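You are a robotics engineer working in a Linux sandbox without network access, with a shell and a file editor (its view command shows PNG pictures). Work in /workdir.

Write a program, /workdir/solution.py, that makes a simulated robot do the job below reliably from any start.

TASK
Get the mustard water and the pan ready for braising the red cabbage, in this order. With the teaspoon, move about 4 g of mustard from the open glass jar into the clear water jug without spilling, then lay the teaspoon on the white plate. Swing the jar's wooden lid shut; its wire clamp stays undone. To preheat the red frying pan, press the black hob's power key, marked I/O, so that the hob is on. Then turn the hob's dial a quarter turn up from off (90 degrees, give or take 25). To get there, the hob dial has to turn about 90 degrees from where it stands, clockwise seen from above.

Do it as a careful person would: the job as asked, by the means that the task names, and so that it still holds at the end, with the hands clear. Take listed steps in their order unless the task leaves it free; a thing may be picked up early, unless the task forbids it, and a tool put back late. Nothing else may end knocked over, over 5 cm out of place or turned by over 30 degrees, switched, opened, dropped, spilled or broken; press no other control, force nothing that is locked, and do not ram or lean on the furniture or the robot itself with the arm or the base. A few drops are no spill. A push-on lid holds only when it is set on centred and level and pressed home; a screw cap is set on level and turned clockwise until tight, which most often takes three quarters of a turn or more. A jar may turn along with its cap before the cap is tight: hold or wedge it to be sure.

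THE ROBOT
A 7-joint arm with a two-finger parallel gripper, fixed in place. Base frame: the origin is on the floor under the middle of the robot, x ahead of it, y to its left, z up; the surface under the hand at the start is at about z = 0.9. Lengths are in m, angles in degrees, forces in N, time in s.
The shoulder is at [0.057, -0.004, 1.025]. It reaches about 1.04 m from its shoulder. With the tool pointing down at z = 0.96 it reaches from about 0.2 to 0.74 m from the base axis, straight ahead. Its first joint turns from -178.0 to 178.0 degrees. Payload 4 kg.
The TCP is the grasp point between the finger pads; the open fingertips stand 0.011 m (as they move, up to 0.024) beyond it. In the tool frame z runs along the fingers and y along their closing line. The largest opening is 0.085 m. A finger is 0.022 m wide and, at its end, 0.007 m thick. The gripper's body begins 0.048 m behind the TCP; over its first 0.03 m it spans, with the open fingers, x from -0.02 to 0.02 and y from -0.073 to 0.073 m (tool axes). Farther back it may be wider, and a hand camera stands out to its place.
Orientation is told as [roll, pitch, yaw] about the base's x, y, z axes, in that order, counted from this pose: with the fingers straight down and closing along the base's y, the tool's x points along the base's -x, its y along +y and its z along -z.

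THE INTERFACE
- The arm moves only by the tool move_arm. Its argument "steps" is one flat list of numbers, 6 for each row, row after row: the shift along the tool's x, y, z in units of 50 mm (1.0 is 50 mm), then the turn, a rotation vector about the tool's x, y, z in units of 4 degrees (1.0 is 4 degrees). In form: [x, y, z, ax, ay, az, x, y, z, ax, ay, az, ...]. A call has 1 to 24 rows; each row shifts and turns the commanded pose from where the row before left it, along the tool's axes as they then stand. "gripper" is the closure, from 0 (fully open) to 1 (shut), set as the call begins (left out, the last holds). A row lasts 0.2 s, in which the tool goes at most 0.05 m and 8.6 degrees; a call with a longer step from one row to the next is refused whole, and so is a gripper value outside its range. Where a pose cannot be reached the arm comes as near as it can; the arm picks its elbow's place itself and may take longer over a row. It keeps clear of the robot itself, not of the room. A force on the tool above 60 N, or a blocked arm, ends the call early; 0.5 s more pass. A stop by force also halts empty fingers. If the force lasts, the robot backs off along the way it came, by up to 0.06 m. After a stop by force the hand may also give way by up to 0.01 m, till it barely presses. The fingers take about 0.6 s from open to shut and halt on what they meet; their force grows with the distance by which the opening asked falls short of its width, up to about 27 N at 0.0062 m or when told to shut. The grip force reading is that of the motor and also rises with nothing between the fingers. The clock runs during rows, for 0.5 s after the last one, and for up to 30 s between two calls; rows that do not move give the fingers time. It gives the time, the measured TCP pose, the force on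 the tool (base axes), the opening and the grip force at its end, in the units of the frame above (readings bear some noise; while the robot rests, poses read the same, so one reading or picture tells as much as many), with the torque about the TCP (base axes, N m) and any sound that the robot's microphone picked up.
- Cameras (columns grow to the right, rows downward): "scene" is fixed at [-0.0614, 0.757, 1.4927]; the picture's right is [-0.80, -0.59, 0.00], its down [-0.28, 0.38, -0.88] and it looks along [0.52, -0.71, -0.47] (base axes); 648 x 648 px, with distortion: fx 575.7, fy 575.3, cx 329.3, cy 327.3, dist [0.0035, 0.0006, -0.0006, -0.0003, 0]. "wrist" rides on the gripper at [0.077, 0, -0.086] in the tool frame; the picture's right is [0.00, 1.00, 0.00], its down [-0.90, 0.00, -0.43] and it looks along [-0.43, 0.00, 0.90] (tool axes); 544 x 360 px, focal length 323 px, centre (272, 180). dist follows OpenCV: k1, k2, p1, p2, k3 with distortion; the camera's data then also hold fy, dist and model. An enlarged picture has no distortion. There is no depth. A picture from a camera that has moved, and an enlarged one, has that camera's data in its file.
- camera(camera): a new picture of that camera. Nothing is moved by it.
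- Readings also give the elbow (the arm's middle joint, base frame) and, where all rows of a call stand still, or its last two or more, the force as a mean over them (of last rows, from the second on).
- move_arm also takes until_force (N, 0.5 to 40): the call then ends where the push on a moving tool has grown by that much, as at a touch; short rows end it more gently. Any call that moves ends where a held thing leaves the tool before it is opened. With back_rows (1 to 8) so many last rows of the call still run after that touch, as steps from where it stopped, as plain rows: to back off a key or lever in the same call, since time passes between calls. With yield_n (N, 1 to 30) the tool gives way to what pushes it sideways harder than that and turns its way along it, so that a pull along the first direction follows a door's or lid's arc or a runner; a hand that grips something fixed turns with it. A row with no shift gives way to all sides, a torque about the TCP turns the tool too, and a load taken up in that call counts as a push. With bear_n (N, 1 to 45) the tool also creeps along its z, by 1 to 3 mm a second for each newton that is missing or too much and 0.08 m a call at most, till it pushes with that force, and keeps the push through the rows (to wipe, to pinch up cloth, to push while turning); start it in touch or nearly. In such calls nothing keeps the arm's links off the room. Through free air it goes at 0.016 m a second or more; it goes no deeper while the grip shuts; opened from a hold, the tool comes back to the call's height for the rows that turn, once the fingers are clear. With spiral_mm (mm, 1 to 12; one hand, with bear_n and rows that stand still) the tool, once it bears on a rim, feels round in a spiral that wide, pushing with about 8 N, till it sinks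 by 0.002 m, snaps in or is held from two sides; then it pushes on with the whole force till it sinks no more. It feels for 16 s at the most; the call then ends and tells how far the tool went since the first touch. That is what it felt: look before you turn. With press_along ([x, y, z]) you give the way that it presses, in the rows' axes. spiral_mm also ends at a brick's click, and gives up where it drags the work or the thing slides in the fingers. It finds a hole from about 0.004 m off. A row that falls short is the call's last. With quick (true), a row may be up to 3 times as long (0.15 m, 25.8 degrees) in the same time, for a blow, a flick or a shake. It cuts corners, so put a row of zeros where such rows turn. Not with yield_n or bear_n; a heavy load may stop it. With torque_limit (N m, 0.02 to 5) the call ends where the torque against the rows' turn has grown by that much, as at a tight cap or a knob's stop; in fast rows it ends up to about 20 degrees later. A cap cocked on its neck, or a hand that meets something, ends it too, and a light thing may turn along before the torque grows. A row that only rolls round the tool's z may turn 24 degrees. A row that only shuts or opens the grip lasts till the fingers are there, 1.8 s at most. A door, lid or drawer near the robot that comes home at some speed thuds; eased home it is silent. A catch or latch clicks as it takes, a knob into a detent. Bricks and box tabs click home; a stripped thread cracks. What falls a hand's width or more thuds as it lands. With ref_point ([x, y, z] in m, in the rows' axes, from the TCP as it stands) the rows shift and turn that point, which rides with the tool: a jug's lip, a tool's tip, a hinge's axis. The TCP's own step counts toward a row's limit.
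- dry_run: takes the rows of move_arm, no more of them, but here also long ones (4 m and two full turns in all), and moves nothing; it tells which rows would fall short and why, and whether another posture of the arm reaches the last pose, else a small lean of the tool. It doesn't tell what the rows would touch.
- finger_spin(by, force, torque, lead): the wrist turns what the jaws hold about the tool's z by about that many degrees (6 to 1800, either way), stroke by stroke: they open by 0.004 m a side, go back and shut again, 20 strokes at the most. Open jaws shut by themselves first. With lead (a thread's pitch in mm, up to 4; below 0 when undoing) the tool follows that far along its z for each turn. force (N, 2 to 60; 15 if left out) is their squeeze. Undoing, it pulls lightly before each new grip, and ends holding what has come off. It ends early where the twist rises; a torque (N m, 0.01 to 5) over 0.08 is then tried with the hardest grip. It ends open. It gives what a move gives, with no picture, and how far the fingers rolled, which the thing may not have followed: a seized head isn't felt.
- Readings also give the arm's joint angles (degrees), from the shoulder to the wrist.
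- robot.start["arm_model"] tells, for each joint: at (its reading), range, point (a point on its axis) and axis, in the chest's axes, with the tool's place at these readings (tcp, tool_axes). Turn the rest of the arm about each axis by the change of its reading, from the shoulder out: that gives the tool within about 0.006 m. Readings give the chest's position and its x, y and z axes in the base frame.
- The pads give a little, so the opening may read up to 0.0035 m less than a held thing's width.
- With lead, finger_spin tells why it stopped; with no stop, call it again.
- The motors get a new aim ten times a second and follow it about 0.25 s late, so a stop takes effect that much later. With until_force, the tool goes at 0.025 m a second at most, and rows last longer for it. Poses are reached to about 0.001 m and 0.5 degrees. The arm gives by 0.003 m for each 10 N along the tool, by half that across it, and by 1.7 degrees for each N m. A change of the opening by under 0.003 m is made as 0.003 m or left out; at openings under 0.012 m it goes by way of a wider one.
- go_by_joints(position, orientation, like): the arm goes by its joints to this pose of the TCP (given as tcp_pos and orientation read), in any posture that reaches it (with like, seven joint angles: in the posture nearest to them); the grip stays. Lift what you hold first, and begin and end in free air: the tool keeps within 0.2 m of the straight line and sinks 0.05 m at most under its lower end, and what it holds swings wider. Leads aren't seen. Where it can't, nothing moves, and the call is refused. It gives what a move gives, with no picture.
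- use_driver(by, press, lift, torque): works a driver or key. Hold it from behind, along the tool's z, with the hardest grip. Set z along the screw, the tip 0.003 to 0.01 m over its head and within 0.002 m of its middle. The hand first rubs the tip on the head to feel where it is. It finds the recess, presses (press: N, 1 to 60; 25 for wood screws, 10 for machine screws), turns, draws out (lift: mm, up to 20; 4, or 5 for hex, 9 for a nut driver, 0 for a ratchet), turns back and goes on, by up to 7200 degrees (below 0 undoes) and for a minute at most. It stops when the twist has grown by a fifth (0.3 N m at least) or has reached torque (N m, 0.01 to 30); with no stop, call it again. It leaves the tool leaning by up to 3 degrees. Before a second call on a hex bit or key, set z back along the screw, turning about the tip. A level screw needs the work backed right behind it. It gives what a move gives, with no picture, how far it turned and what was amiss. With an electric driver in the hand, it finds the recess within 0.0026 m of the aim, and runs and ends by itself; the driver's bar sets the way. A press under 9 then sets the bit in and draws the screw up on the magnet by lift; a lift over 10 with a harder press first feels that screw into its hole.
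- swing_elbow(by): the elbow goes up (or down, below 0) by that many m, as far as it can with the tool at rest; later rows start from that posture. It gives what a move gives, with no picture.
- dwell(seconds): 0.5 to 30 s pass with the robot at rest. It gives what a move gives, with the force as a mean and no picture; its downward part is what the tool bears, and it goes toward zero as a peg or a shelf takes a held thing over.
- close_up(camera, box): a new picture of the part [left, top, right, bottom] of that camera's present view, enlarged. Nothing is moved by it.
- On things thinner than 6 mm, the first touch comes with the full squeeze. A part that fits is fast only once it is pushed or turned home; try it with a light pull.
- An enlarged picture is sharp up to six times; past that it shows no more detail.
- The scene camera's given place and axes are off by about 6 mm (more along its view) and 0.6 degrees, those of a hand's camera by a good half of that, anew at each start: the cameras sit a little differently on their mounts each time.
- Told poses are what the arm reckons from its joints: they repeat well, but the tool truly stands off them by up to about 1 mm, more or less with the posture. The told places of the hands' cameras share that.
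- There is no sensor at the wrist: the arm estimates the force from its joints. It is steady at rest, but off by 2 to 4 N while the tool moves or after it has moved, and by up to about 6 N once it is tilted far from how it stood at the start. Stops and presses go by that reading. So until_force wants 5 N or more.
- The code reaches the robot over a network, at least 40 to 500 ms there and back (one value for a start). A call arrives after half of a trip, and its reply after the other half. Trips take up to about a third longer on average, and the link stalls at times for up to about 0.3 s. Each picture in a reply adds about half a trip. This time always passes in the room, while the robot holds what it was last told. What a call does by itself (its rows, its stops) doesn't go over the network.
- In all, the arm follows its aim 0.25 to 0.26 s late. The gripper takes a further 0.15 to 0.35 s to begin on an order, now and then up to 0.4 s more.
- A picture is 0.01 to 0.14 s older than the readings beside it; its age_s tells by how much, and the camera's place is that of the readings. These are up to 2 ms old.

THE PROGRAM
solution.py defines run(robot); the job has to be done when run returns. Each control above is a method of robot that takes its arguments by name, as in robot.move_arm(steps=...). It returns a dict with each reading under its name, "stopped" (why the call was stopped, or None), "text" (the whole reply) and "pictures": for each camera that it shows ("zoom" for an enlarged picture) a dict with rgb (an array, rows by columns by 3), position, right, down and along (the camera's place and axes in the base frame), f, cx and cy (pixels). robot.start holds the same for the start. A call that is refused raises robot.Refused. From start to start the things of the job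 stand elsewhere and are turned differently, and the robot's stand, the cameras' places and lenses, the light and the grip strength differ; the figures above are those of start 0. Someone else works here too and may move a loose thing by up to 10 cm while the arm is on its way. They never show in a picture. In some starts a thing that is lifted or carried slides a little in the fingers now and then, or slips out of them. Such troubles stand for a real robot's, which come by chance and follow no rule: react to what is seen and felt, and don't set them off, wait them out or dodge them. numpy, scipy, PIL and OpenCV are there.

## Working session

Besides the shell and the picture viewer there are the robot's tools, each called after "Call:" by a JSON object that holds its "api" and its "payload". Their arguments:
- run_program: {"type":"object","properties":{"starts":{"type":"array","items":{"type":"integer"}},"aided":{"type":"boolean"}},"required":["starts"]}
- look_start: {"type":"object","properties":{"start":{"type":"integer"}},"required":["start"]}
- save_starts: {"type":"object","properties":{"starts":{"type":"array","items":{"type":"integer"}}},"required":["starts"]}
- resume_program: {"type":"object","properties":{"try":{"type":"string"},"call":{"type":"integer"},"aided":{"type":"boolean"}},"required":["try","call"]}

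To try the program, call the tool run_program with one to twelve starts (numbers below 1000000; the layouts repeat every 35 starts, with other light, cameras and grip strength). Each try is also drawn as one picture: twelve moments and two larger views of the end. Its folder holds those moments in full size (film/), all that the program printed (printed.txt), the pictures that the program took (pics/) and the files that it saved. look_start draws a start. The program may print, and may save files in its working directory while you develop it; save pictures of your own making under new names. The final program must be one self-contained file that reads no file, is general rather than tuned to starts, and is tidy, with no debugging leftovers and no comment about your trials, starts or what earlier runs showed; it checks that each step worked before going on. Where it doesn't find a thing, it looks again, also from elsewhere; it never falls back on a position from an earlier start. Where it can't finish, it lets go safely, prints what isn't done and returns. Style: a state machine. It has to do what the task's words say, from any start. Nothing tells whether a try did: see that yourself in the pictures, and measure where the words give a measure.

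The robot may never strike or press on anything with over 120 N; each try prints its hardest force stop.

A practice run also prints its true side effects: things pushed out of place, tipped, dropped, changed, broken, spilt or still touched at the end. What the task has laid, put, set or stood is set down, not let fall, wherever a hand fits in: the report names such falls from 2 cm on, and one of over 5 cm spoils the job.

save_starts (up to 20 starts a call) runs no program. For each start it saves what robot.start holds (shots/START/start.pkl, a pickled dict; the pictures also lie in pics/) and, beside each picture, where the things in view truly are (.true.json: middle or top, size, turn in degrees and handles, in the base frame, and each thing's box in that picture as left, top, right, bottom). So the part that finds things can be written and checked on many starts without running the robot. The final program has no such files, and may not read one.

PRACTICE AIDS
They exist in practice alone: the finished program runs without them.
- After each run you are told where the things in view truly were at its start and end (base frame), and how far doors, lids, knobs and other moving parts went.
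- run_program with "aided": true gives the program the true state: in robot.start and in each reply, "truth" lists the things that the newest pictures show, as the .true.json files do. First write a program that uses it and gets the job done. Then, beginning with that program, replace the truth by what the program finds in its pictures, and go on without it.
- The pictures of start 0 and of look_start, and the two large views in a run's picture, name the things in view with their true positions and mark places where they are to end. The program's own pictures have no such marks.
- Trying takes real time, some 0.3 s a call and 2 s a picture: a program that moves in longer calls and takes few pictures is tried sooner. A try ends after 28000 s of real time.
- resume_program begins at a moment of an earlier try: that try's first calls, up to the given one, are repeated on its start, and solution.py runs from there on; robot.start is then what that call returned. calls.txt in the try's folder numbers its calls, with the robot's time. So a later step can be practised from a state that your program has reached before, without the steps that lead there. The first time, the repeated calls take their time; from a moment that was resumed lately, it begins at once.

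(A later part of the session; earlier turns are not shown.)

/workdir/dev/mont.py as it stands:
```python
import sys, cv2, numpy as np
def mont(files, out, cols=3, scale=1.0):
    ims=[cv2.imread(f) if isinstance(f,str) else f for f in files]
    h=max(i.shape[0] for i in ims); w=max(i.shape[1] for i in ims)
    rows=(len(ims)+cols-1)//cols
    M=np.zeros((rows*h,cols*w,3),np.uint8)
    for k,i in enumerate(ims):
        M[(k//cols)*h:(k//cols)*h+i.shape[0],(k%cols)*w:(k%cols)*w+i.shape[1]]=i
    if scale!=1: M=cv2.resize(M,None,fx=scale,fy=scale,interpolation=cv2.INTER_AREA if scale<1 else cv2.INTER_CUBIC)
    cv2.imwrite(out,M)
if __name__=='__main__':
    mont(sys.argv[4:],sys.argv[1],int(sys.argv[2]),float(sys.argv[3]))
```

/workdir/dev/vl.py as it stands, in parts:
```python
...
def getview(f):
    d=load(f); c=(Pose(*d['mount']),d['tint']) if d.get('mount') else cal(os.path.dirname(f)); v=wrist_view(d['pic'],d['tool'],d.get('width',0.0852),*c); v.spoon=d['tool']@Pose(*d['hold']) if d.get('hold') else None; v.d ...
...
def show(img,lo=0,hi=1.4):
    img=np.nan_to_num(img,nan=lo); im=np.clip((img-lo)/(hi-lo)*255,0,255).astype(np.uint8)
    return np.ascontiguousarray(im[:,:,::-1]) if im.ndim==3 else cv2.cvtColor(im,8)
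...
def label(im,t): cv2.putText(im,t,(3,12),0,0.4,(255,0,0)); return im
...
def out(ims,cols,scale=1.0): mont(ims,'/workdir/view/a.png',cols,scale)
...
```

```bash
cd /workdir && sed -n 1,330p src/job.py
```

```text
# ---------------------------------------------------------------------------------------------------- finding things

# How a thing is found: the functions that spot and fit it and the least score that each must give, the point that is
# looked at (in the thing's frame), from how far, and how much a close-up takes in.
Kind = namedtuple('Kind', 'spot spotted fit fitted middle distance size')
KINDS = {
    'teaspoon': Kind(spot_spoon, 0.28, fit_spoon, 0.26, SPOON_MIDDLE, 0.33, 0.18),
    'jar': Kind(spot_jar, 0.45, fit_jar, 0.2, ORIGIN, 0.25, 0.16),
    'jug': Kind(spot_jug, 0.31, fit_jug, 0.45, ORIGIN, 0.38, None),
    'plate': Kind(spot_plate, 0.52, None, None, ORIGIN, 0.33, None),
    'hob': Kind(spot_panel, 0.55, fit_panel, 0.35, ORIGIN, 0.28, None),
}
WORKTOP = Area(vec(0.47, 0.05), vec(0.33, 0.72))
NEARBY = 0.13

# Two rounds of looks over the worktop: the camera's distance from the shoulder, its height, its bearings and leans.
ROUNDS = [(0.42, 1.45, [(50, 42), (5, 42), (-40, 42), (-40, 24), (5, 24), (50, 24)]),
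          (0.47, 1.38, [(65, 18), (30, 18), (-10, 18), (-50, 18), (-50, 42), (-15, 42), (25, 42), (60, 42)])]


class Scene:
    """Where the things are, as last seen with the wrist camera."""

    def __init__(self, arm):
        self.arm = arm
        self.mount = self.tint = self.counter = None
        self.places, self.unsure = {}, set(KINDS)

    def shot(self, point=None, size=None):
        """A picture, or a close-up that takes in size around point, with the tool's pose and opening."""
        arm = self.arm
        if size is None:
            return arm.robot.camera(camera='wrist')['pictures']['wrist'], arm.pose, arm.width
        seen = (arm.pose @ self.mount).inverse().apply(point)
        half = PICTURE / PICTURE[1] * np.clip(size / 2 * FOCAL / seen[2], 30, PICTURE[1] / 2)
        centre = np.clip(PICTURE / 2 + FOCAL * seen[:2] / seen[2], half, PICTURE - half)
        corners = np.r_[centre - half, centre + half].round().astype(int).tolist()
        return arm.robot.close_up(camera='wrist', box=corners)['pictures']['zoom'], arm.pose, arm.width

    def past_spoon(self, picture, tool, width):
        view = wrist_view(picture, tool, width, self.mount, self.tint)
        if self.arm.hold is not None:
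            hide_spoon(view, tool @ self.arm.hold)
        return view

    def look(self, point=None, size=None):
        return self.past_spoon(*self.shot(point, size))

    def look_in_hand(self):
        middle = (self.arm.pose @ self.arm.hold).apply(vec(-0.012, 0, 0))
        return wrist_view(*self.shot(middle, 0.08), self.mount, self.tint)

    def survey(self, radius, z, looks):
        """Views of the whole worktop; the first of them also tell how the camera sits and what colours it gives."""
        shots = []
        for side, lean in looks:
            self.arm.travel(hand(LENS, at_height(SHOULDER + radius * heading(side), z), side, lean))
            shots.append(self.shot())
        if self.mount is None:
            pictures = [picture['rgb'] for picture, _, _ in shots]
            self.mount, self.tint = calibrate(pictures), counter_tint(pictures)
        views = [self.past_spoon(*shot) for shot in shots]
        self.counter = bare_counter(views, WORKTOP)
        return views

    def hover(self, point, distance):
        """Bring the camera over a point, as nearly straight above it as the arm's reach allows."""
        focus = LENS + distance * SIGHT
        if self.arm.hold is not None:
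            focus = focus + 0.08 * SIGHT + vec(0, 0.09, 0)
        poses = [hand(focus, point, bearing(point), lean) for lean in np.arange(LENS_TILT - 20, 60, 2)]
        self.arm.travel(max(poses, key=lambda pose: min(self.arm.ease(pose), 0.5)
                            - 0.1 * np.linalg.norm(pose.R @ SIGHT + UP)))

    def examine(self, name, place):
        """The pose of a thing that is at or near the place, as seen from above; None if it is not there."""
        kind = KINDS[name]
        for _ in range(3):
            point = place.apply(kind.middle)
            self.hover(point, kind.distance)
            view = self.look()
            score, place = kind.spot([view], Area(point, NEARBY + np.linalg.norm(kind.middle)))
            if score < kind.spotted:
                return None
            if apart(place.apply(kind.middle), point) < 0.04:
                break
        if kind.fit:
            score, place = kind.fit(self.look(place.apply(kind.middle), kind.size) if kind.size else view, place)
            if score < kind.fitted:
                return None
        if name == 'jar':
            score, place = find_open_lid(view, place)
            if score < 0.25:
                return None
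        return place

    def guesses(self, name):
        """Places to look for a thing: where it was, then what looks most like it anywhere on the worktop."""
        if name in self.places:
            yield self.places[name]
        for looks in ROUNDS:
            views, ruled_out = self.survey(*looks), []
            for _ in range(2):
                score, place = KINDS[name].spot(views, WORKTOP._replace(ruled_out=ruled_out))
                if score > 0.7 * KINDS[name].spotted:
                    yield place
                ruled_out.append(place.p)

    def locate(self, name):
        for guess in self.guesses(name):
            place = self.examine(name, guess)
            if place is not None:
                self.places[name] = place
                self.unsure.discard(name)
                return place
        raise Trouble('the %s is nowhere to be seen' % name)

    def recall(self, name):
        return self.locate(name) if name in self.unsure else self.places[name]

    def accept(self, name, least, score, place):
        if score < least:
            self.unsure.add(name)
            raise Trouble('the %s is not where it was' % name)
        self.places[name] = place
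        self.unsure.discard(name)
        return place

    def confirm(self, name):
        """A thing's exact pose, as seen from where the hand is right before it gets there."""
        kind, place = KINDS[name], self.places[name]
        return self.accept(name, kind.fitted, *kind.fit(self.look(place.apply(kind.middle), kind.size), place))

    def confirm_spoon(self):
        """The teaspoon's exact pose and how it rests. Far from its last place, a fit may have slid along the handle."""
        kind, place = KINDS['teaspoon'], self.places['teaspoon']
        score, seen, rest = fit_rest(self.look(place.apply(kind.middle), kind.size), place)
        return self.accept('teaspoon', kind.fitted, score if apart(seen.p, place.p) < 0.008 else 0, seen), rest

    def glance(self, name):
        """The place of a thing that is near where it was, as seen from where the hand is."""
        kind = KINDS[name]
        return self.accept(name, kind.spotted, *kind.spot([self.look()], Area(self.places[name].p, NEARBY)))

    def obstacles(self):
        """The tops and radii of the jug with its handle, the jar with its lid, and the hob with the pan."""
        jug, jar, hob = (self.places[name] for name in ('jug', 'jar', 'hob'))
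        return [(jug.p, 0.11), (jar.p + 0.057 * UP, 0.1), (hob.apply(vec(0, 0.15, 0.088)), 0.2)]

    def free_spots(self, start):
        """Points of the counter to which the teaspoon can be carried low from start, and the room around each."""
        points, room = self.counter
        for name, radius in ('jug', 0.11), ('plate', 0.1):
            centre = at_height(self.places[name].p, COUNTER)
            ways = np.linspace(at_height(start, COUNTER), points, 12)
            passing = np.linalg.norm(ways - centre, axis=-1) - radius
            room = np.where(passing.min(axis=0) > min(apart(start, centre) - radius, 0.08) - 5 * MM,
                            np.minimum(room, passing[-1]), 0)
        return [(point, free) for point, free in zip(points, room) if free > 0.07 and apart(point, start) < 0.3]


# ----------------------------------------------------------------------------------------------------------- the job

# Where the fingertips go to scoop with the teaspoon, to right it and to turn it, in its own frame.
SCOOP_GRIP = vec(-0.0625, 0, MM - BOWL_HEIGHT)
END_GRIP = vec(-0.097, 0, MM - BOWL_HEIGHT)
BALANCE = vec(-0.0525, 0, 2 * MM - BOWL_HEIGHT)
SHORTEST_HOLD = 0.049                            # held nearer to its bowl, the teaspoon does not reach the mustard
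AJAR = 0.7                                       # the closure at which the fingers just clear the spoon's handle
GRAMS = 4.0

# The bowl's way through the jar's narrow mouth: mm ahead of the jar's axis, mm over its rim, and the least pitch.
OVER_JAR, DIPPED = (0, 35, 38), (4.5, -22, 43)
WAY_OUT = [(4.5, -20, 41), (3, -18, 38), (2, -15, 35), (1.5, -12, 30), (1, -9, 25), (0.5, -6, 20), (0, -3, 15),
           (0, 2, 11), (0, 7, 6)]
# Its way into the jug: mm over the rim, and pitch.
WAY_DOWN = [(35, 0), (12, 20), (-10, 75)]


def end_grip(spoon):
    return hand(LOWER_CORNER, spoon.apply(END_GRIP), spoon.yaw, 60)


class Job:
    """The state machine: each state is a method that does one step, checks it and returns the next state."""

    PATIENCE = 12                                # so often a state may be entered

    def __init__(self, robot):
        self.arm = Arm(robot)
        self.scene = Scene(self.arm)
        self.troubles = (Trouble, robot.Refused)
        self.visits = Counter()
        self.fall_back = {self.turn_spoon: self.take_spoon, self.flip_spoon: self.take_spoon,
                          self.level_spoon: self.take_spoon, self.scoop: self.reach_jar,
                          self.press_key: self.check_hob, self.turn_dial: self.check_hob}
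        self.yaw = None                          # of the teaspoon in the jar
        self.drain = 31                          # the pitch at which the bowl leaves the mustard: steeper holds less
        self.dial = None                         # how far the dial stands from off
        self.todo = {'mustard': 'the mustard is not in the jug', 'teaspoon': 'the teaspoon is not on the plate',
                     'lid': 'the jar is not shut', 'key': 'the hob is not on', 'dial': 'the dial is not turned up'}

    def run(self):
        state = self.look_around
        while state is not None and self.visits[state] < self.PATIENCE:
            state = self.attempt(state)
        if self.todo:
            self.give_up()
        print('Not done: %s.' % '; '.join(self.todo.values()) if self.todo else 'All done.')

    def attempt(self, state):
        self.visits[state] += 1
        try:
            return state()
        except self.troubles as trouble:
            print('%s: %s' % (state.__name__, trouble))
            return self.recover(state)

    def recover(self, state):
        """Back out of whatever the hand was at, and tell where to go on."""
        arm = self.arm
        state = self.fall_back.get(state, state)
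        if arm.hold is not None and not self.grips_spoon():
            self.scene.places['teaspoon'], arm.hold = self.below_hold(COUNTER + BOWL_HEIGHT), None
            state = self.take_spoon
        anew = state == self.take_spoon
        try:
            if arm.hold is None:
                arm.grip(max(0.0, 0.8 - arm.width / 0.085))
                arm.rise()
                arm.grip(0.0)
            else:
                if arm.pose.p[2] < TRAVEL_HEIGHT:
                    arm.lift(0.04, step=0.008)
                    arm.wait(2)
                self.check_hold()
        except self.troubles as trouble:
            print('recover: %s' % trouble)
            anew = True
        return self.put_spoon_back if anew and arm.hold is not None else state

    def give_up(self):
        """Set the teaspoon down if it is held, and take the hand out of the way."""
        for _ in range(3):
            if self.arm.hold is not None:
                self.attempt(self.put_spoon_back)
        self.recover(None)

    # -- handling the teaspoon

    def grips_spoon(self):
        return 0.004 < self.arm.width < 0.012

    def scoop_grip(self, spoon):
        """The grip from behind; the farther off the jar is, the flatter it has to be for the arm to reach into it."""
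        lean = np.interp(apart(self.scene.places['jar'].p, SHOULDER), (0.75, 0.81), (60, 70))
        return hand(LOWER_CORNER, spoon.apply(SCOOP_GRIP), spoon.yaw, lean)

    def holding(self, spoon):
        """The tool pose that has the held teaspoon at the given pose."""
        return spoon @ self.arm.hold.inverse()

    def check_hold(self):
        """See how the teaspoon sits in the fingers now; returns the view."""
        arm = self.arm
        if not self.grips_spoon():
            raise Trouble('the teaspoon is not in the fingers')
        view = self.scene.look_in_hand()
        score, hold = fit_held_spoon(view, arm.pose, arm.hold)
        if score < 0.22:
            raise Trouble('the teaspoon does not show in the fingers')
        arm.hold = hold
        return view

    def mustard_held(self):
        view = self.check_hold()
        return mustard_in_bowl(view, self.arm.pose @ self.arm.hold)

    def pinch(self, grip):
        """Feel for the counter with the fingertips on both sides of the handle, and close them just above it."""
        arm = self.arm
        arm.move(grip.shifted(7 * MM * UP), step=0.015, gripper=AJAR)
        arm.touch(-0.015 * UP)
        if abs(arm.pose.p[2] - grip.p[2]) > 6 * MM:
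            raise Trouble('the fingertips did not meet the counter')
        arm.lift(2 * MM)
        arm.grip(1.0)
        if not self.grips_spoon():
            raise Trouble('the fingers missed the teaspoon')

    def below_hold(self, z):
        """Where the teaspoon comes to lie when it leaves the fingers."""
        spoon = self.arm.pose @ self.arm.hold
        return lying(at_height(spoon.p, z), spoon.yaw)

    def let_go(self, spoon):
        self.arm.grip(AJAR)
        self.scene.places['teaspoon'], self.arm.hold = spoon, None
        self.arm.lift(0.03)
        self.arm.rise(gripper=0.0)

    def set_down(self, spoon, height=0.012):
        """Feel the held teaspoon down from a height till it rests at about the given pose, and let go."""
        arm = self.arm
        arm.move(self.holding(spoon.shifted(height * UP)), step=0.01)
        if not arm.touch(-(height + 0.012) * UP, 5) or not self.grips_spoon():
            raise Trouble('the teaspoon was not set down')
        arm.lift(MM)
        self.let_go(self.below_hold(spoon.p[2]))

    # -- plans

    def plan_turn(self, spoon):
        """A grip from above and the tool's pose at the end, to lay the teaspoon so that it is easy to take."""
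        arm, obstacles, balance = self.arm, self.scene.obstacles(), spoon.apply(BALANCE)
        spots = sorted(self.scene.free_spots(balance), key=lambda spot: apart(spot[0], balance) - 2 * min(spot[1], 0.1))
        if not spots:
            raise Trouble('there is no free spot for the teaspoon')

        def worth(goal, room):
            return (min(arm.ease(self.scoop_grip(goal), obstacles), 0.8) + 10 * min(room, 0.1)
                    - 2 * apart(goal.apply(BALANCE), balance) - abs(wrap(goal.yaw - spoon.yaw)) / 1000)

        goals = [(lying(at_height(point, spoon.p[2]), yaw) @ lying(-BALANCE * vec(1, 0, 0), 0), room)
                 for point, room in spots[:120:2] for yaw in bearing(point) + np.arange(-90, 91, 15)]
        goal, _ = max(goals, key=lambda option: worth(*option))
        options = []
        for lean in 0, 8, 16:
```

```bash
cd /workdir && sed -n 331,650p src/job.py
```

```text
            for yaw in spoon.yaw, spoon.yaw + 180:
                R = leaned_out(hand(ORIGIN, balance, yaw, 0), lean).R
                pick = Pose(balance - R @ FINGERTIP, R)
                put = goal @ spoon.inverse() @ pick
                ease = min(arm.ease(pick, obstacles), arm.ease(put, obstacles), 0.3)
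                options.append((ease - lean / 100 - abs(posture(pick)[6] - posture(put)[6]) / 2000, pick, put))
        score, pick, put = max(options, key=lambda option: option[0])
        if score < -0.6:
            raise Trouble('the teaspoon lies where the hand cannot get at it')
        return pick, put

    def plan_flip(self, spoon):
        """Up with the teaspoon's end, half a roll of the hand, and down again while the bowl bears on the counter."""
        def station(yaw, pitch, lean, roll, over=0.0):
            end = lying(at_height(spoon.p, COUNTER + over), yaw, pitch).apply(vec(-0.12, 0, 0))
            return hand(vec(0, 0, 0.012), end, yaw, lean) @ lying(ORIGIN, roll)

        def way(yaw, side):
            poses = straight(self.arm.pose, station(yaw, 52, 65, 0, 0.03), 0.02, 5)
            poses += [station(yaw, 52, 65, side * roll, 0.03) for roll in np.linspace(0, 180, 25)]
            poses += [station(yaw, 52, 65, 180, over) for over in (0.02, 0.01, 0.005)]
            return poses + [station(yaw, 52 - 40 * share, 65 - 30 * share, 180) for share in np.linspace(0, 1, 20)]

        ways = [way(spoon.yaw + aside, side) for aside in (0, 20, -20, 40, -40) for side in (1, -1)]
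        return max(ways, key=lambda way: min(self.arm.ease_along(way, self.arm.joints, self.scene.obstacles()), 0.4))

    def in_jar(self, jar, yaw, ahead, over, pitch):
        return self.holding(lying(jar.p + (ahead * heading(yaw) + over * UP) * MM, yaw, pitch))

    def way_out_of_jar(self, jar, yaw):
        poses = [self.in_jar(jar, yaw, ahead, over, max(pitch, self.drain)) for ahead, over, pitch in WAY_OUT]
        level = self.in_jar(jar, yaw, 0, 32, 0)
        return poses + straight(poses[-1], level, 0.015, 6, self.arm.pivot) + [level]

    def way_to_jug(self, start, yaw, offset=0.042 * UP):
        over = self.holding(lying(self.scene.places['jug'].p, yaw) @ lying(offset, 0))
        high = Pose(at_height(start.p, max(start.p[2], over.p[2])), start.R)
        return straight(start, high, 0.01, 5) + around(high, over, 0.018, 3.5, self.arm.pivot, 0) + [over]

    def way_into_jug(self, start, yaw):
        poses = [start]
        for over, pitch in WAY_DOWN:
            station = self.holding(lying(self.scene.places['jug'].p + over * MM * UP, yaw, pitch))
            poses += straight(poses[-1], station, 0.014, 5, self.arm.pivot)
        return poses[1:]

    def plan_pour(self, start, joints, sides=(1, -1)):
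        """How much at ease the arm is from start till the teaspoon is tipped into the jug, and the yaw for that."""
        options = []
        for aside in (side * angle for side in sides for angle in (40, 55, 70, 85, 100)):
            yaw = bearing(self.scene.places['jug'].p) + aside
            way = self.way_to_jug(start, yaw)
            ease = self.arm.ease_along(way[::2] + self.way_into_jug(way[-1], yaw), joints)
            options.append((min(ease, 0.8) - abs(abs(aside) - 70) / 500, yaw))
        return max(options)

    def plan_scoop(self, jar):
        """How much at ease the arm is from the jar to the jug, and the teaspoon's yaw: between hinge and clamp."""
        chain, options = self.arm.chain, []
        for aside in 20, 30, 10, -20, -30, 45, -45, 60, -60:
            yaw = bearing(jar.p) + aside
            if 45 < abs(wrap(yaw - jar.yaw)) < 135:
                way = [self.in_jar(jar, yaw, *OVER_JAR), self.in_jar(jar, yaw, *DIPPED), *self.way_out_of_jar(jar, yaw)]
                postures = chain.track(posture(way[0]), way)
                ease = min(chain.ease(joints, self.scene.obstacles()[:1]) for joints in postures)
                options.append((min(ease, self.plan_pour(way[-1], postures[-1], [np.sign(aside)])[0]), yaw))
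                if options[-1][0] > 0.6:
                    break
        return max(options)

    # -- states

    def look_around(self):
        scene = self.scene
        self.arm.grip(0.0, rows=1)
        views = scene.survey(*ROUNDS[0])
        for name, kind in KINDS.items():
            score, place = kind.spot(views, WORKTOP)
            if score > 0.7 * kind.spotted:
                scene.places[name] = place
            elif name not in scene.places:
                scene.locate(name)
        scene.locate('jug')
        scene.locate('jar')
        return self.take_spoon

    def take_spoon(self):
        arm, scene = self.arm, self.scene
        spoon = scene.locate('teaspoon')
        if 'mustard' not in self.todo and apart(spoon.apply(SPOON_MIDDLE), scene.places['plate'].p) < 0.05:
            return self.check_plate
        if arm.ease(self.scoop_grip(spoon), scene.obstacles()) < 0.3:
            return self.turn_spoon
        arm.travel(self.scoop_grip(spoon).shifted(0.04 * UP))
        spoon, rest = scene.confirm_spoon()
        if rest != 'level':
            return self.flip_spoon if rest == 'overturned' else self.level_spoon
        self.pinch(self.scoop_grip(spoon))
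        arm.hold = arm.pose.inverse() @ spoon
        arm.lift(0.04)
        self.check_hold()
        return self.reach_jar if 'mustard' in self.todo else self.lay_spoon

    def turn_spoon(self):
        """The teaspoon lies badly for scooping: pick it up from above and lay it down with its bowl ahead."""
        arm, scene = self.arm, self.scene
        spoon = scene.places['teaspoon']
        pick, put = self.plan_turn(spoon)
        arm.travel(pick.shifted(0.035 * UP))
        seen, _ = scene.confirm_spoon()
        self.pinch(seen @ spoon.inverse() @ pick)
        arm.hold = arm.pose.inverse() @ seen
        goal = put @ pick.inverse() @ spoon
        arm.lift(0.015, step=0.01)
        arm.move(Pose(at_height(put.p, arm.pose.p[2]), arm.pose.R), step=0.02)
        arm.follow(around(arm.pose, self.holding(goal).shifted(0.015 * UP), 0.02, 6.5, ORIGIN, arm.joints[6]))
        self.set_down(goal)
        return self.take_spoon

    def flip_spoon(self):
        """The teaspoon lies overturned: take it by its end and lay it down the right way up."""
        arm, spoon = self.arm, self.scene.places['teaspoon']
        arm.move(end_grip(spoon).shifted(0.04 * UP))
        self.pinch(end_grip(spoon))
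        arm.hold = arm.pose.inverse() @ spoon
        arm.follow(self.plan_flip(spoon))
        self.let_go(spoon)
        return self.take_spoon

    def level_spoon(self):
        """The teaspoon lies rolled and would twist in the fingers: a touch on its flat end rights it."""
        arm, spoon = self.arm, self.scene.places['teaspoon']
        arm.move(end_grip(spoon).shifted(0.04 * UP), gripper=1.0)
        arm.move(end_grip(spoon).shifted(0.014 * UP), step=0.01)
        arm.touch(-0.016 * UP)
        arm.lift(0.02, step=0.005)
        arm.rise(gripper=0.0)
        return self.take_spoon

    def put_spoon_back(self):
        """Lay the teaspoon where it was taken from, to grip it anew; it may hang lower than it did."""
        spoon = self.scene.places['teaspoon']
        self.arm.travel(self.holding(spoon.shifted(0.08 * UP)))
        self.set_down(spoon, 0.08)
        return self.take_spoon

    def reach_jar(self):
        arm, scene = self.arm, self.scene
        jar = scene.recall('jar')
        ease, self.yaw = self.plan_scoop(jar)
        over = self.in_jar(jar, self.yaw, *OVER_JAR)
        arm.travel(overhead(over, over.p[2] + 0.05))
        self.check_hold()
        if ease < -0.6 or arm.hold.inverse().apply(LOWER_CORNER)[0] > -SHORTEST_HOLD:
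            return self.put_spoon_back
        scene.confirm('jar')
        return self.scoop

    def scoop(self):
        """Dip the bowl and weigh up what it holds; a wrong amount runs back into the jar with the next dip."""
        arm, scene = self.arm, self.scene
        arm.move(self.in_jar(scene.places['jar'], self.yaw, *OVER_JAR), step=0.015)
        self.check_hold()
        jar = scene.confirm('jar')
        arm.settle(self.in_jar(jar, self.yaw, *OVER_JAR))
        arm.move(self.in_jar(jar, self.yaw, *DIPPED), step=0.006)
        arm.wait(2.5)
        arm.follow(self.way_out_of_jar(jar, self.yaw))
        arm.wait(1)
        grams = self.mustard_held()
        if abs(grams - GRAMS) < 0.4 + 0.07 * self.visits[self.scoop]:
            return self.carry
        self.drain = np.clip(self.drain + 4 * np.clip(grams - GRAMS, -1, 1), 15, 38)
        return self.scoop

    def carry(self):
        """Bring the level teaspoon over the middle of the jug; if the jug is gone, look for it from either side."""
        arm, scene = self.arm, self.scene
        _, yaw = self.plan_pour(arm.pose, arm.joints)
        if 'jug' in scene.unsure:
            arm.follow(self.way_to_jug(arm.pose, yaw, vec(-0.07, 0.08 * (-1) ** self.visits[self.carry], 0.07)))
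            scene.glance('jug')
            _, yaw = self.plan_pour(arm.pose, arm.joints)
        arm.follow(self.way_to_jug(arm.pose, yaw))
        self.check_hold()
        jug = scene.confirm('jug')
        return self.pour if apart((arm.pose @ arm.hold).p, jug.p) < 0.012 else self.carry

    def pour(self):
        arm, jug = self.arm, self.scene.places['jug']
        yaw = (arm.pose @ arm.hold).yaw
        arm.follow(self.way_into_jug(arm.pose, yaw))
        for _ in range(3):
            arm.wait(3)
            if self.mustard_held() < 1:
                del self.todo['mustard']
                arm.move(self.holding(lying(jug.p + 0.065 * UP, yaw, 40)), step=0.015)
                return self.lay_spoon
        raise Trouble('the mustard does not leave the teaspoon')

    def lay_spoon(self):
        arm, scene = self.arm, self.scene

        def on(plate, yaw):
            return lying(at_height(plate.p, COUNTER + 0.016), yaw) @ lying(-SPOON_MIDDLE, 0)

        plate = scene.places['plate'] if self.visits[self.lay_spoon] <= 1 else scene.recall('plate')
        yaw = max(range(-180, 180, 10), key=lambda yaw: arm.ease(self.holding(on(plate, yaw)), scene.obstacles())
                  - abs(wrap(yaw - bearing(plate.p))) / 1000)
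        arm.travel(self.holding(lying(at_height(plate.p, TRAVEL_HEIGHT), yaw, 35)))
        self.check_hold()
        for height in 0.045, 0.0:
            seen = scene.glance('plate')
            if apart(seen.p, plate.p) > 0.02:
                raise Trouble('the plate has been moved')
            plate = seen
            if height:
                arm.move(self.holding(on(plate, yaw).shifted(height * UP)), step=0.02)
                self.check_hold()
        self.set_down(on(plate, yaw))
        return self.check_plate

    def check_plate(self):
        plate = self.scene.locate('plate')
        try:
            spoon = self.scene.confirm('teaspoon')
        except Trouble:
            spoon = self.scene.locate('teaspoon')
        if apart(spoon.apply(SPOON_MIDDLE), plate.p) > 0.05:
            return self.take_spoon
        del self.todo['teaspoon']
        return self.shut_lid

    def shut_lid(self):
        """Push the lid from behind with the shut fingers, along its arc, till it drops onto the jar."""
        arm, scene = self.arm, self.scene

        def behind(jar, side, angle):
            point = (jar @ lid_pose(angle)).apply(HINGE * vec(1, 0, 0) + vec(-0.05, 0, 0.038))
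            return hand(vec(0, 0, 0.018), point, jar.yaw + 140 * side, 50)

        jar = scene.locate('jar')
        side = max((1, -1), key=lambda side: min(arm.ease(behind(jar, side, angle)) for angle in (142, 25)))
        outside = behind(jar, side, 142).shifted(0.04 * jar.R[:, 0])
        arm.travel(Pose(at_height(outside.p, TRAVEL_HEIGHT), outside.R))
        jar = scene.confirm('jar')
        arm.move(behind(jar, side, 142).shifted(0.04 * jar.R[:, 0]), step=0.02, gripper=1.0)
        arm.move(behind(jar, side, 142), step=0.01)
        arm.follow([behind(jar, side, angle) for angle in range(137, 24, -4)])
        arm.rise(gripper=0.0)
        return self.check_lid

    def check_lid(self):
        jar = self.scene.places['jar']
        self.scene.hover(jar.p, KINDS['jar'].distance)
        view = self.scene.look(jar.p, KINDS['jar'].size)
        score, jar = fit_shut_lid(view, jar)
        if score < 0.4 or mustard_shows(view, jar) > 0.3:
            return self.shut_lid
        del self.todo['lid']
        return self.check_hob

    def check_hob(self):
        """Read the display and the dial, and go on with what is missing."""
        scene = self.scene
        panel = scene.locate('hob')
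        if not display_lit(scene.look(panel.p, 0.08), panel):
            return self.press_key
        self.todo.pop('key', None)
        self.dial = dial_angle(scene.look(panel.apply(DIAL), 0.08), panel)
        if self.dial is None:
            raise Trouble("the dial's pointer does not show")
        if abs(self.dial - 90) > 15:
            return self.turn_dial
        del self.todo['dial']
        return None

    def press_key(self):
        arm, scene = self.arm, self.scene

        def on_key(panel, lean):
            return hand(LOWER_CORNER if lean else FINGERTIP, panel.apply(KEY), bearing(panel.apply(KEY)), lean)

        panel = scene.places['hob']
        lean = max((0, 10, 20, 30), key=lambda lean: min(arm.ease(on_key(panel, lean).shifted(0.03 * UP)), 0.3))
        arm.travel(on_key(panel, lean).shifted(0.06 * UP))
        press = on_key(scene.confirm('hob'), lean)
        arm.move(press.shifted(0.012 * UP), step=0.015, gripper=1.0)
        arm.touch(-0.02 * UP)
        arm.lift(0.03, step=0.03)
        arm.rise(gripper=0.0)
        return self.check_hob

    def turn_dial(self):
        arm, scene = self.arm, self.scene
        by = 90 - (self.dial if abs(self.dial) > 12 else 0)

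        def on_dial(panel, lean, share):
            point = panel.apply(DIAL) + 0.018 * UP
            return hand(vec(0, 0, 0.012), point, bearing(point) + by * (0.5 - share), lean)

        panel = scene.places['hob']
        lean = max(range(10, 45, 5),
                   key=lambda lean: min(arm.ease(on_dial(panel, lean, 0)), arm.ease(on_dial(panel, lean, 1)), 0.4))
        arm.travel(on_dial(panel, lean, 0).shifted(0.04 * UP))
        panel = scene.confirm('hob')
        arm.grip(0.35, rows=1)
        arm.move(on_dial(panel, lean, 0), step=0.012)
        arm.grip(1.0)
        if arm.width < 0.02:
            raise Trouble('the fingers missed the dial')
        arm.follow([on_dial(panel, lean, share) for share in [*np.linspace(0, 1, 16)[1:], 1]])
        arm.grip(0.35)
        arm.lift(0.04)
        arm.rise(gripper=0.0)
        return self.check_hob


def run(robot):
    Job(robot).run()
```

```bash
cd /workdir && cat dev/vl.py && cat dev/hook.py && cat dev/t56.py && ls && ls runs 2>/dev/null | tail -15; nproc
```

```text
import glob, pickle, time, sys, os
sys.path.insert(0,'/workdir/dev')
from mont import mont
exec(open('/workdir/src/base.py').read()+open('/workdir/src/vision.py').read(), globals())
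np.set_printoptions(precision=2, suppress=True, linewidth=200)
def load(f):
    d=pickle.load(open(f,'rb')); d['T']={t['name']:t for t in d['truth']} if d.get('truth') else {}; d['tool']=Pose(d['p'],d['R']); return d
RUNS=sorted(glob.glob('/workdir/runs/009*')+glob.glob('/workdir/runs/01*'))
def files(run,name): return sorted(glob.glob('%s/[0-9][0-9]_%s.pkl'%(run,name)))
CAL={}
def cal(run):
    if run not in CAL:
        fs=files(run,'look') or files(run,'look_around')[:6] or sorted(glob.glob(run+'/look?.pkl'))
        P=[load(f)['pic']['rgb'] for f in fs]; CAL[run]=calibrate(P), counter_tint(P)
    return CAL[run]
def getview(f):
    d=load(f); c=(Pose(*d['mount']),d['tint']) if d.get('mount') else cal(os.path.dirname(f)); v=wrist_view(d['pic'],d['tool'],d.get('width',0.0852),*c); v.spoon=d['tool']@Pose(*d['hold']) if d.get('hold') else None; v.d=d; v.T=d['T']; v.name=f[14:-4]; return v
RUNS8=sorted(glob.glob('/workdir/runs/008*'))
def show(img,lo=0,hi=1.4):
    img=np.nan_to_num(img,nan=lo); im=np.clip((img-lo)/(hi-lo)*255,0,255).astype(np.uint8)
    return np.ascontiguousarray(im[:,:,::-1]) if im.ndim==3 else cv2.cvtColor(im,8)
def dots(im,uv,c=(0,0,255),r=0):
    for u in np.reshape(uv,(-1,2)):
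        if np.isfinite(u).all(): cv2.circle(im,(int(round(u[0])),int(round(u[1]))),r,c,-1)
    return im
def label(im,t): cv2.putText(im,t,(3,12),0,0.4,(255,0,0)); return im
def rect(v,img,c,half,res):
    g=np.arange(-half,half,res); P=np.stack(np.broadcast_arrays(c[0]-g[:,None],c[1]-g[None,:],c[2]),-1)
    return v.read(img,v.pixels(P))
def out(ims,cols,scale=1.0): mont(ims,'/workdir/view/a.png',cols,scale)
def looks(r): return [getview(f) for f in files(r,'look') or files(r,'look_around')[:6] or sorted(glob.glob(r+'/look?.pkl'))]
def tjug(T): t=T['water jug']; return vec(*t['centre'])-0.0148*heading(t['yaw'])
def tspoon(T,sign=1): t=T['teaspoon']; return lying(vec(*t['centre']), t['yaw'], sign*t['tilt']) @ Pose(vec(0.0475, 0, 0.0026), np.eye(3))
LAST={}
_peak=Plan.peak
def peak(self,scores,yaw=0):
    r=_peak(self,scores,yaw); far=np.hypot(*(self.points[...,:2]-r[1].p[:2]).transpose(2,0,1))>0.05
    LAST.setdefault('all',[]).append((r[0],r[1])); LAST['all'].append(_peak(self,np.where(far,scores,-9))); return r
Plan.peak=peak
def second(p,far=0.05):
    a=[s for s,q in LAST.pop('all') if apart(p,q.p)>far]; return max(a) if a else -9

def tspoon_signed(T):
    t=T['teaspoon']; S=np.array([-69.5,-55,-40,-25,-10,0,15,20,30,36,44,50,56,62,66,69.5]); H=np.array([1.5,0,1.5,4,7,8.6,11.3,11,4.5,2,.4,0,.6,2.5,5,9.5])
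    lo=np.c_[S-47.5,0*S,H-9.6]*MM; hi=SPOON_SHAPE*vec(1,0,1)*MM
    return min((tspoon(T,k) for k in (1,-1)),key=lambda P:abs(P.apply(lo)[:,2].min()-t['foot_top_z'][0])+abs(P.apply(hi)[:,2].max()-t['foot_top_z'][1]))

def G(*names): return [f for n in names for f in sorted(glob.glob('/workdir/runs/*/[0-9][0-9]_%s.pkl'%n)+glob.glob('/workdir/runs/008*/%s.pkl'%n))]
def tpanel(T): k=vec(*T['hob power key']['centre']); d=vec(*T['hob dial']['pivot']); return lying(at_height((k+d)/2,0.952),angle_of(d-k))
def tjar(T): return lying(at_height(T['clip-top mustard jar']['centre'],JAR_RIM),angle_of(T['wooden jar lid']['axis'])-90)

WORKTOP = Area(vec(0.47, 0.05), vec(0.33, 0.72))

# ---- development hook
import pickle, time, functools, traceback
np.set_printoptions(precision=4, suppress=True, linewidth=200)
LOG = open('log.txt', 'w'); TRUTH = {}; DEV = dict(n=0, state='', t=0, fresh=[])
def log(*a): print(*a, file=LOG, flush=True)
def learn(r):
    DEV['t'] = r.get('t', DEV['t']); DEV['fresh'] = [t['name'] for t in r.get('truth') or []]
    for t in r.get('truth') or []:
        old = TRUTH.get(t['name'])
        if old and apart(old['centre'], t['centre']) > 0.004 and t['name'] in ('clip-top mustard jar', 'water jug', 'side plate', 'glass hob', 'red frying pan', 'silicone turner', 'hot dog bun'): log('MOVED', t['name'], old['centre'], t['centre'], old.get('yaw'), t.get('yaw'))
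        TRUTH[t['name']] = t
class Spy:
    def __init__(s, robot): s.r = robot; s.start = robot.start; s.Refused = robot.Refused; learn(robot.start)
    def __getattr__(s, name):
        def call(**k):
            try: r = getattr(s.r, name)(**k)
            except s.Refused as e: log('  REFUSED', name, e); raise
            learn(r)
            if name not in ('camera', 'close_up'):
                log('    %s t %.1f' % (name[:4], r['t']), r['tcp_pos'], 'q', [int(q) for q in r['joint angles']], 'w', r['width'], 'F', r['force'], r['stopped'] or '', [l for l in r['text'].split('\n') if 'heard' in l or 'short' in l] or '')
            return r
        return call
def true_pose(fn):
    try:
        if 'spoon' in fn: t = TRUTH['teaspoon']; return lying(vec(*t['centre']), t['yaw'], t['tilt']) @ Pose(vec(0.0475, 0, 0.0026), np.eye(3))
        if 'jug' in fn: t = TRUTH['water jug']; return lying(vec(*t['centre']) - 0.0148 * heading(t['yaw']), 0)
        if 'plate' in fn: return lying(vec(*TRUTH['side plate']['centre']), 0)
        if 'panel' in fn: k = vec(*TRUTH['hob power key']['centre']); d = vec(*TRUTH['hob dial']['pivot']); return lying((k + d) / 2, angle_of(d - k))
        return lying(vec(*TRUTH['clip-top mustard jar']['centre']), angle_of(TRUTH['wooden jar lid']['axis']) - 90)
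    except KeyError: return None
def spied(name):
    f = globals()[name]
    def g(*a):
        t0 = time.process_time(); r = f(*a); dt = time.process_time() - t0
        if isinstance(r, tuple):
            P = a[1] @ r[1] if name == 'fit_held_spoon' else r[1]; Q = true_pose(name)
            err = 'err %s %.1f' % (((P.p - Q.p) * 1000).round(1)[:3 if 'held' in name else 2], wrap(P.yaw - Q.yaw)) if Q else ''
            extra = 'hold %s pitch %.1f corner %.1f' % ((r[1].p * 1000).round(1), -np.degrees(np.arcsin(P.R[2, 0])), r[1].inverse().apply(LOWER_CORNER)[0] * 1000) if 'held' in name else ''
            log('  %s %.2f' % (name, r[0]), P.p.round(4), '%.1f' % P.yaw, err, extra, '(%.1fs)' % dt)
        else: log('  %s' % name, r)
        return r
    globals()[name] = g
for _n in 'spot_spoon spot_jar spot_jug fit_jug spot_plate spot_panel fit_spoon fit_held_spoon fit_jar find_open_lid fit_shut_lid fit_panel mustard_in_bowl mustard_shows display_lit dial_angle'.split(): spied(_n)
for _k, _v in KINDS.items(): KINDS[_k] = _v._replace(spot=globals()[_v.spot.__name__], fit=_v.fit and globals()[_v.fit.__name__])
_rest = fit_rest
def fit_rest(view, spoon):
    r = _rest(view, spoon); d = spoon.p - view.eye.p; d /= np.linalg.norm(d)
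    log('  rest %s %.2f along %.2f tilt %s' % (r[2], r[0], d @ spoon.R[:, 0], TRUTH.get('teaspoon', {}).get('tilt'))); return r
_shot = Scene.shot
def shot(s, point=None, size=None):
    pic, tool, width = _shot(s, point, size); DEV['n'] += 1; name = '%02d_%s' % (DEV['n'], DEV['state'])
    pickle.dump(dict(pic=pic, p=tool.p, R=tool.R, truth=list(TRUTH.values()), fresh=DEV['fresh'], width=width, hold=s.arm.hold and tuple(s.arm.hold), mount=s.mount and tuple(s.mount), tint=s.tint), open(name + '.pkl', 'wb'))
    log('  pic', name, size or ''); return pic, tool, width
Scene.shot = shot
def staged(name):
    f = getattr(Job, name)
    @functools.wraps(f)
    def g(s, *a):
        if name != 'recover': DEV['state'] = name
        log('STATE', name, 't', DEV['t'])
        try: return f(s, *a)
        except Exception as e: log('TROUBLE', name, repr(e) if isinstance(e, s.troubles) else traceback.format_exc()); raise
    setattr(Job, name, g)
STATES = 'look_around take_spoon turn_spoon flip_spoon level_spoon put_spoon_back reach_jar scoop carry pour lay_spoon check_plate shut_lid check_lid check_hob press_key turn_dial recover give_up'.split()
for _n in STATES: staged(_n)
def run(robot):
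    Job(Spy(robot)).run(); log('END', DEV['t'], 'cpu', time.process_time())
from vl import *
ims=[]
for a in sys.argv[2:]:
    f=glob.glob('/workdir/runs/%s/%s_*.pkl'%(sys.argv[1],a))[0]; d=load(f); t=d['T']['teaspoon']; print(a,t['centre'],t['yaw'],t['tilt'],t.get('foot_top_z'),'teaspoon' in d['fresh'])
    ims.append(label(np.ascontiguousarray(d['pic']['rgb'][:,:,::-1]),f[14:]))
out(ims,3,0.85)
__pycache__
build.sh
dev
pics
runs
shots
solution.py
src
start0
view
027_start8
027_start9
028_start37
028_start44
029_start47
030_start105
030_start106
030_start109
030_start110
030_start111
030_start116
030_start118
030_start119
030_start122
030_start150
2
```

```bash
cd /workdir/dev && ls ../runs/030_start116 | head -80 | tr '\n' ' '; grep -n "fit_jug\|spot_jug\|STATE" ../runs/030_start116/log.txt | head -50
```

```text
01_look_around.pkl 02_look_around.pkl 03_look_around.pkl 04_look_around.pkl 05_look_around.pkl 06_look_around.pkl 07_look_around.pkl 08_look_around.pkl 09_look_around.pkl 10_take_spoon.pkl 11_take_spoon.pkl 12_take_spoon.pkl 13_take_spoon.pkl 14_reach_jar.pkl 15_reach_jar.pkl 16_scoop.pkl 17_scoop.pkl 18_scoop.pkl 19_carry.pkl 20_carry.pkl 21_carry.pkl 22_carry.pkl 23_carry.pkl 24_carry.pkl 25_carry.pkl 26_carry.pkl 27_carry.pkl 28_carry.pkl 29_carry.pkl 30_carry.pkl 31_carry.pkl 32_carry.pkl 33_carry.pkl 34_carry.pkl 35_carry.pkl 36_carry.pkl 37_carry.pkl 38_carry.pkl 39_carry.pkl 40_carry.pkl 41_carry.pkl 42_carry.pkl 43_carry.pkl 44_carry.pkl 45_carry.pkl 46_carry.pkl 47_carry.pkl 48_carry.pkl 49_carry.pkl calls.txt film film.png log.txt pics printed.txt solution.py 1:STATE look_around t 0.0
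20:  spot_jug 0.39 [0.35  0.    1.045] 0.0 err [4.2 0.5] 0.0  (0.6s)
25:  spot_jug 0.73 [0.348 0.    1.045] 0.0 err [2.2 0.5] 0.0  (0.0s)
26:  fit_jug 0.65 [0.3471 0.0009 1.045 ] 0.0 err [1.3 1.4] 0.0  (0.0s)
33:STATE take_spoon t 44.2
52:STATE reach_jar t 70.5
59:STATE scoop t 77.7
73:STATE carry t 95.6
79:  fit_jug 0.33 [0.3465 0.0014 1.045 ] 0.0 err [0.6 1.9] 0.0  (0.0s)
81:STATE recover t 105.4
86:STATE carry t 111.7
89:  spot_jug 0.26 [0.3471 0.0009 1.045 ] 0.0 err [1.3 1.4] 0.0  (0.0s)
91:STATE recover t 115.2
94:STATE carry t 115.2
97:  spot_jug 0.32 [ 0.3451 -0.0011  1.045 ] 0.0 err [-0.7 -0.6] 0.0  (0.0s)
102:  fit_jug 0.33 [0.3464 0.0013 1.045 ] 0.0 err [0.6 1.8] 0.0  (0.0s)
104:STATE recover t 122.9
109:STATE carry t 129.2
112:  spot_jug 0.26 [0.2771 0.0629 1.045 ] 0.0 err [-68.7  63.4] 0.0  (0.0s)
114:STATE recover t 132.7
117:STATE carry t 132.7
120:  spot_jug 0.32 [ 0.3471 -0.0011  1.045 ] 0.0 err [ 1.3 -0.6] 0.0  (0.0s)
125:  fit_jug 0.39 [0.3461 0.0009 1.045 ] 0.0 err [0.3 1.4] 0.0  (0.0s)
127:STATE recover t 140.3
132:STATE carry t 146.6
135:  spot_jug 0.27 [0.2771 0.0629 1.045 ] 0.0 err [-68.7  63.4] 0.0  (0.0s)
137:STATE recover t 150.2
140:STATE carry t 150.2
143:  spot_jug 0.30 [ 0.3451 -0.0011  1.045 ] 0.0 err [-0.7 -0.6] 0.0  (0.0s)
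145:STATE recover t 154.7
148:STATE carry t 154.7
151:  spot_jug 0.28 [0.3471 0.0029 1.045 ] 0.0 err [1.3 3.4] 0.0  (0.0s)
153:STATE recover t 159.1
156:STATE carry t 159.1
159:  spot_jug 0.26 [ 0.3451 -0.0011  1.045 ] 0.0 err [-0.7 -0.6] 0.0  (0.0s)
161:STATE recover t 163.5
164:STATE carry t 163.5
167:  spot_jug 0.26 [0.3471 0.0009 1.045 ] 0.0 err [1.3 1.4] 0.0  (0.0s)
169:STATE recover t 167.9
172:STATE carry t 167.9
175:  spot_jug 0.32 [ 0.3471 -0.0011  1.045 ] 0.0 err [ 1.3 -0.6] 0.0  (0.0s)
180:  fit_jug 0.29 [0.3461 0.0012 1.045 ] 0.0 err [0.3 1.7] 0.0  (0.0s)
182:STATE recover t 175.6
187:STATE carry t 181.9
190:  spot_jug 0.23 [0.2771 0.0629 1.045 ] 0.0 err [-68.7  63.4] 0.0  (0.0s)
192:STATE recover t 185.5
195:STATE give_up t 185.5
196:STATE put_spoon_back t 185.5
209:STATE recover t 216.7
```

```bash
cd /workdir/dev && cat > t62.py <<'E'
from vl import *
ims=[]
for n in ['07_look_around','20_carry','22_carry','23_carry']:
    v=getview('/workdir/runs/030_start116/%s.pkl'%n); rgb=v.d['pic']['rgb']; print(n,v.d['tint'],rgb.shape,[(rgb[...,c]>=254).mean() for c in range(3)])
    ims.append(label(np.ascontiguousarray(rgb[:,:,::-1]),n))
    ims.append(label(show(rgb[...,2].astype(float),170,255),'blue'))
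out(ims,2,1.2)
E
python t62.py
```

```text
07_look_around [255. 254. 254.] (360, 544, 3) [np.float64(0.501501225490196), np.float64(0.43027471405228757), np.float64(0.36910232843137253)]
20_carry [255. 254. 254.] (360, 544, 3) [np.float64(0.44838643790849675), np.float64(0.3608609068627451), np.float64(0.27852328431372547)]
22_carry [255. 254. 254.] (360, 544, 3) [np.float64(0.4146854575163399), np.float64(0.34785539215686273), np.float64(0.28563623366013075)]
23_carry [255. 254. 254.] (360, 544, 3) [np.float64(0.38752553104575166), np.float64(0.3116319444444444), np.float64(0.05900735294117647)]
```

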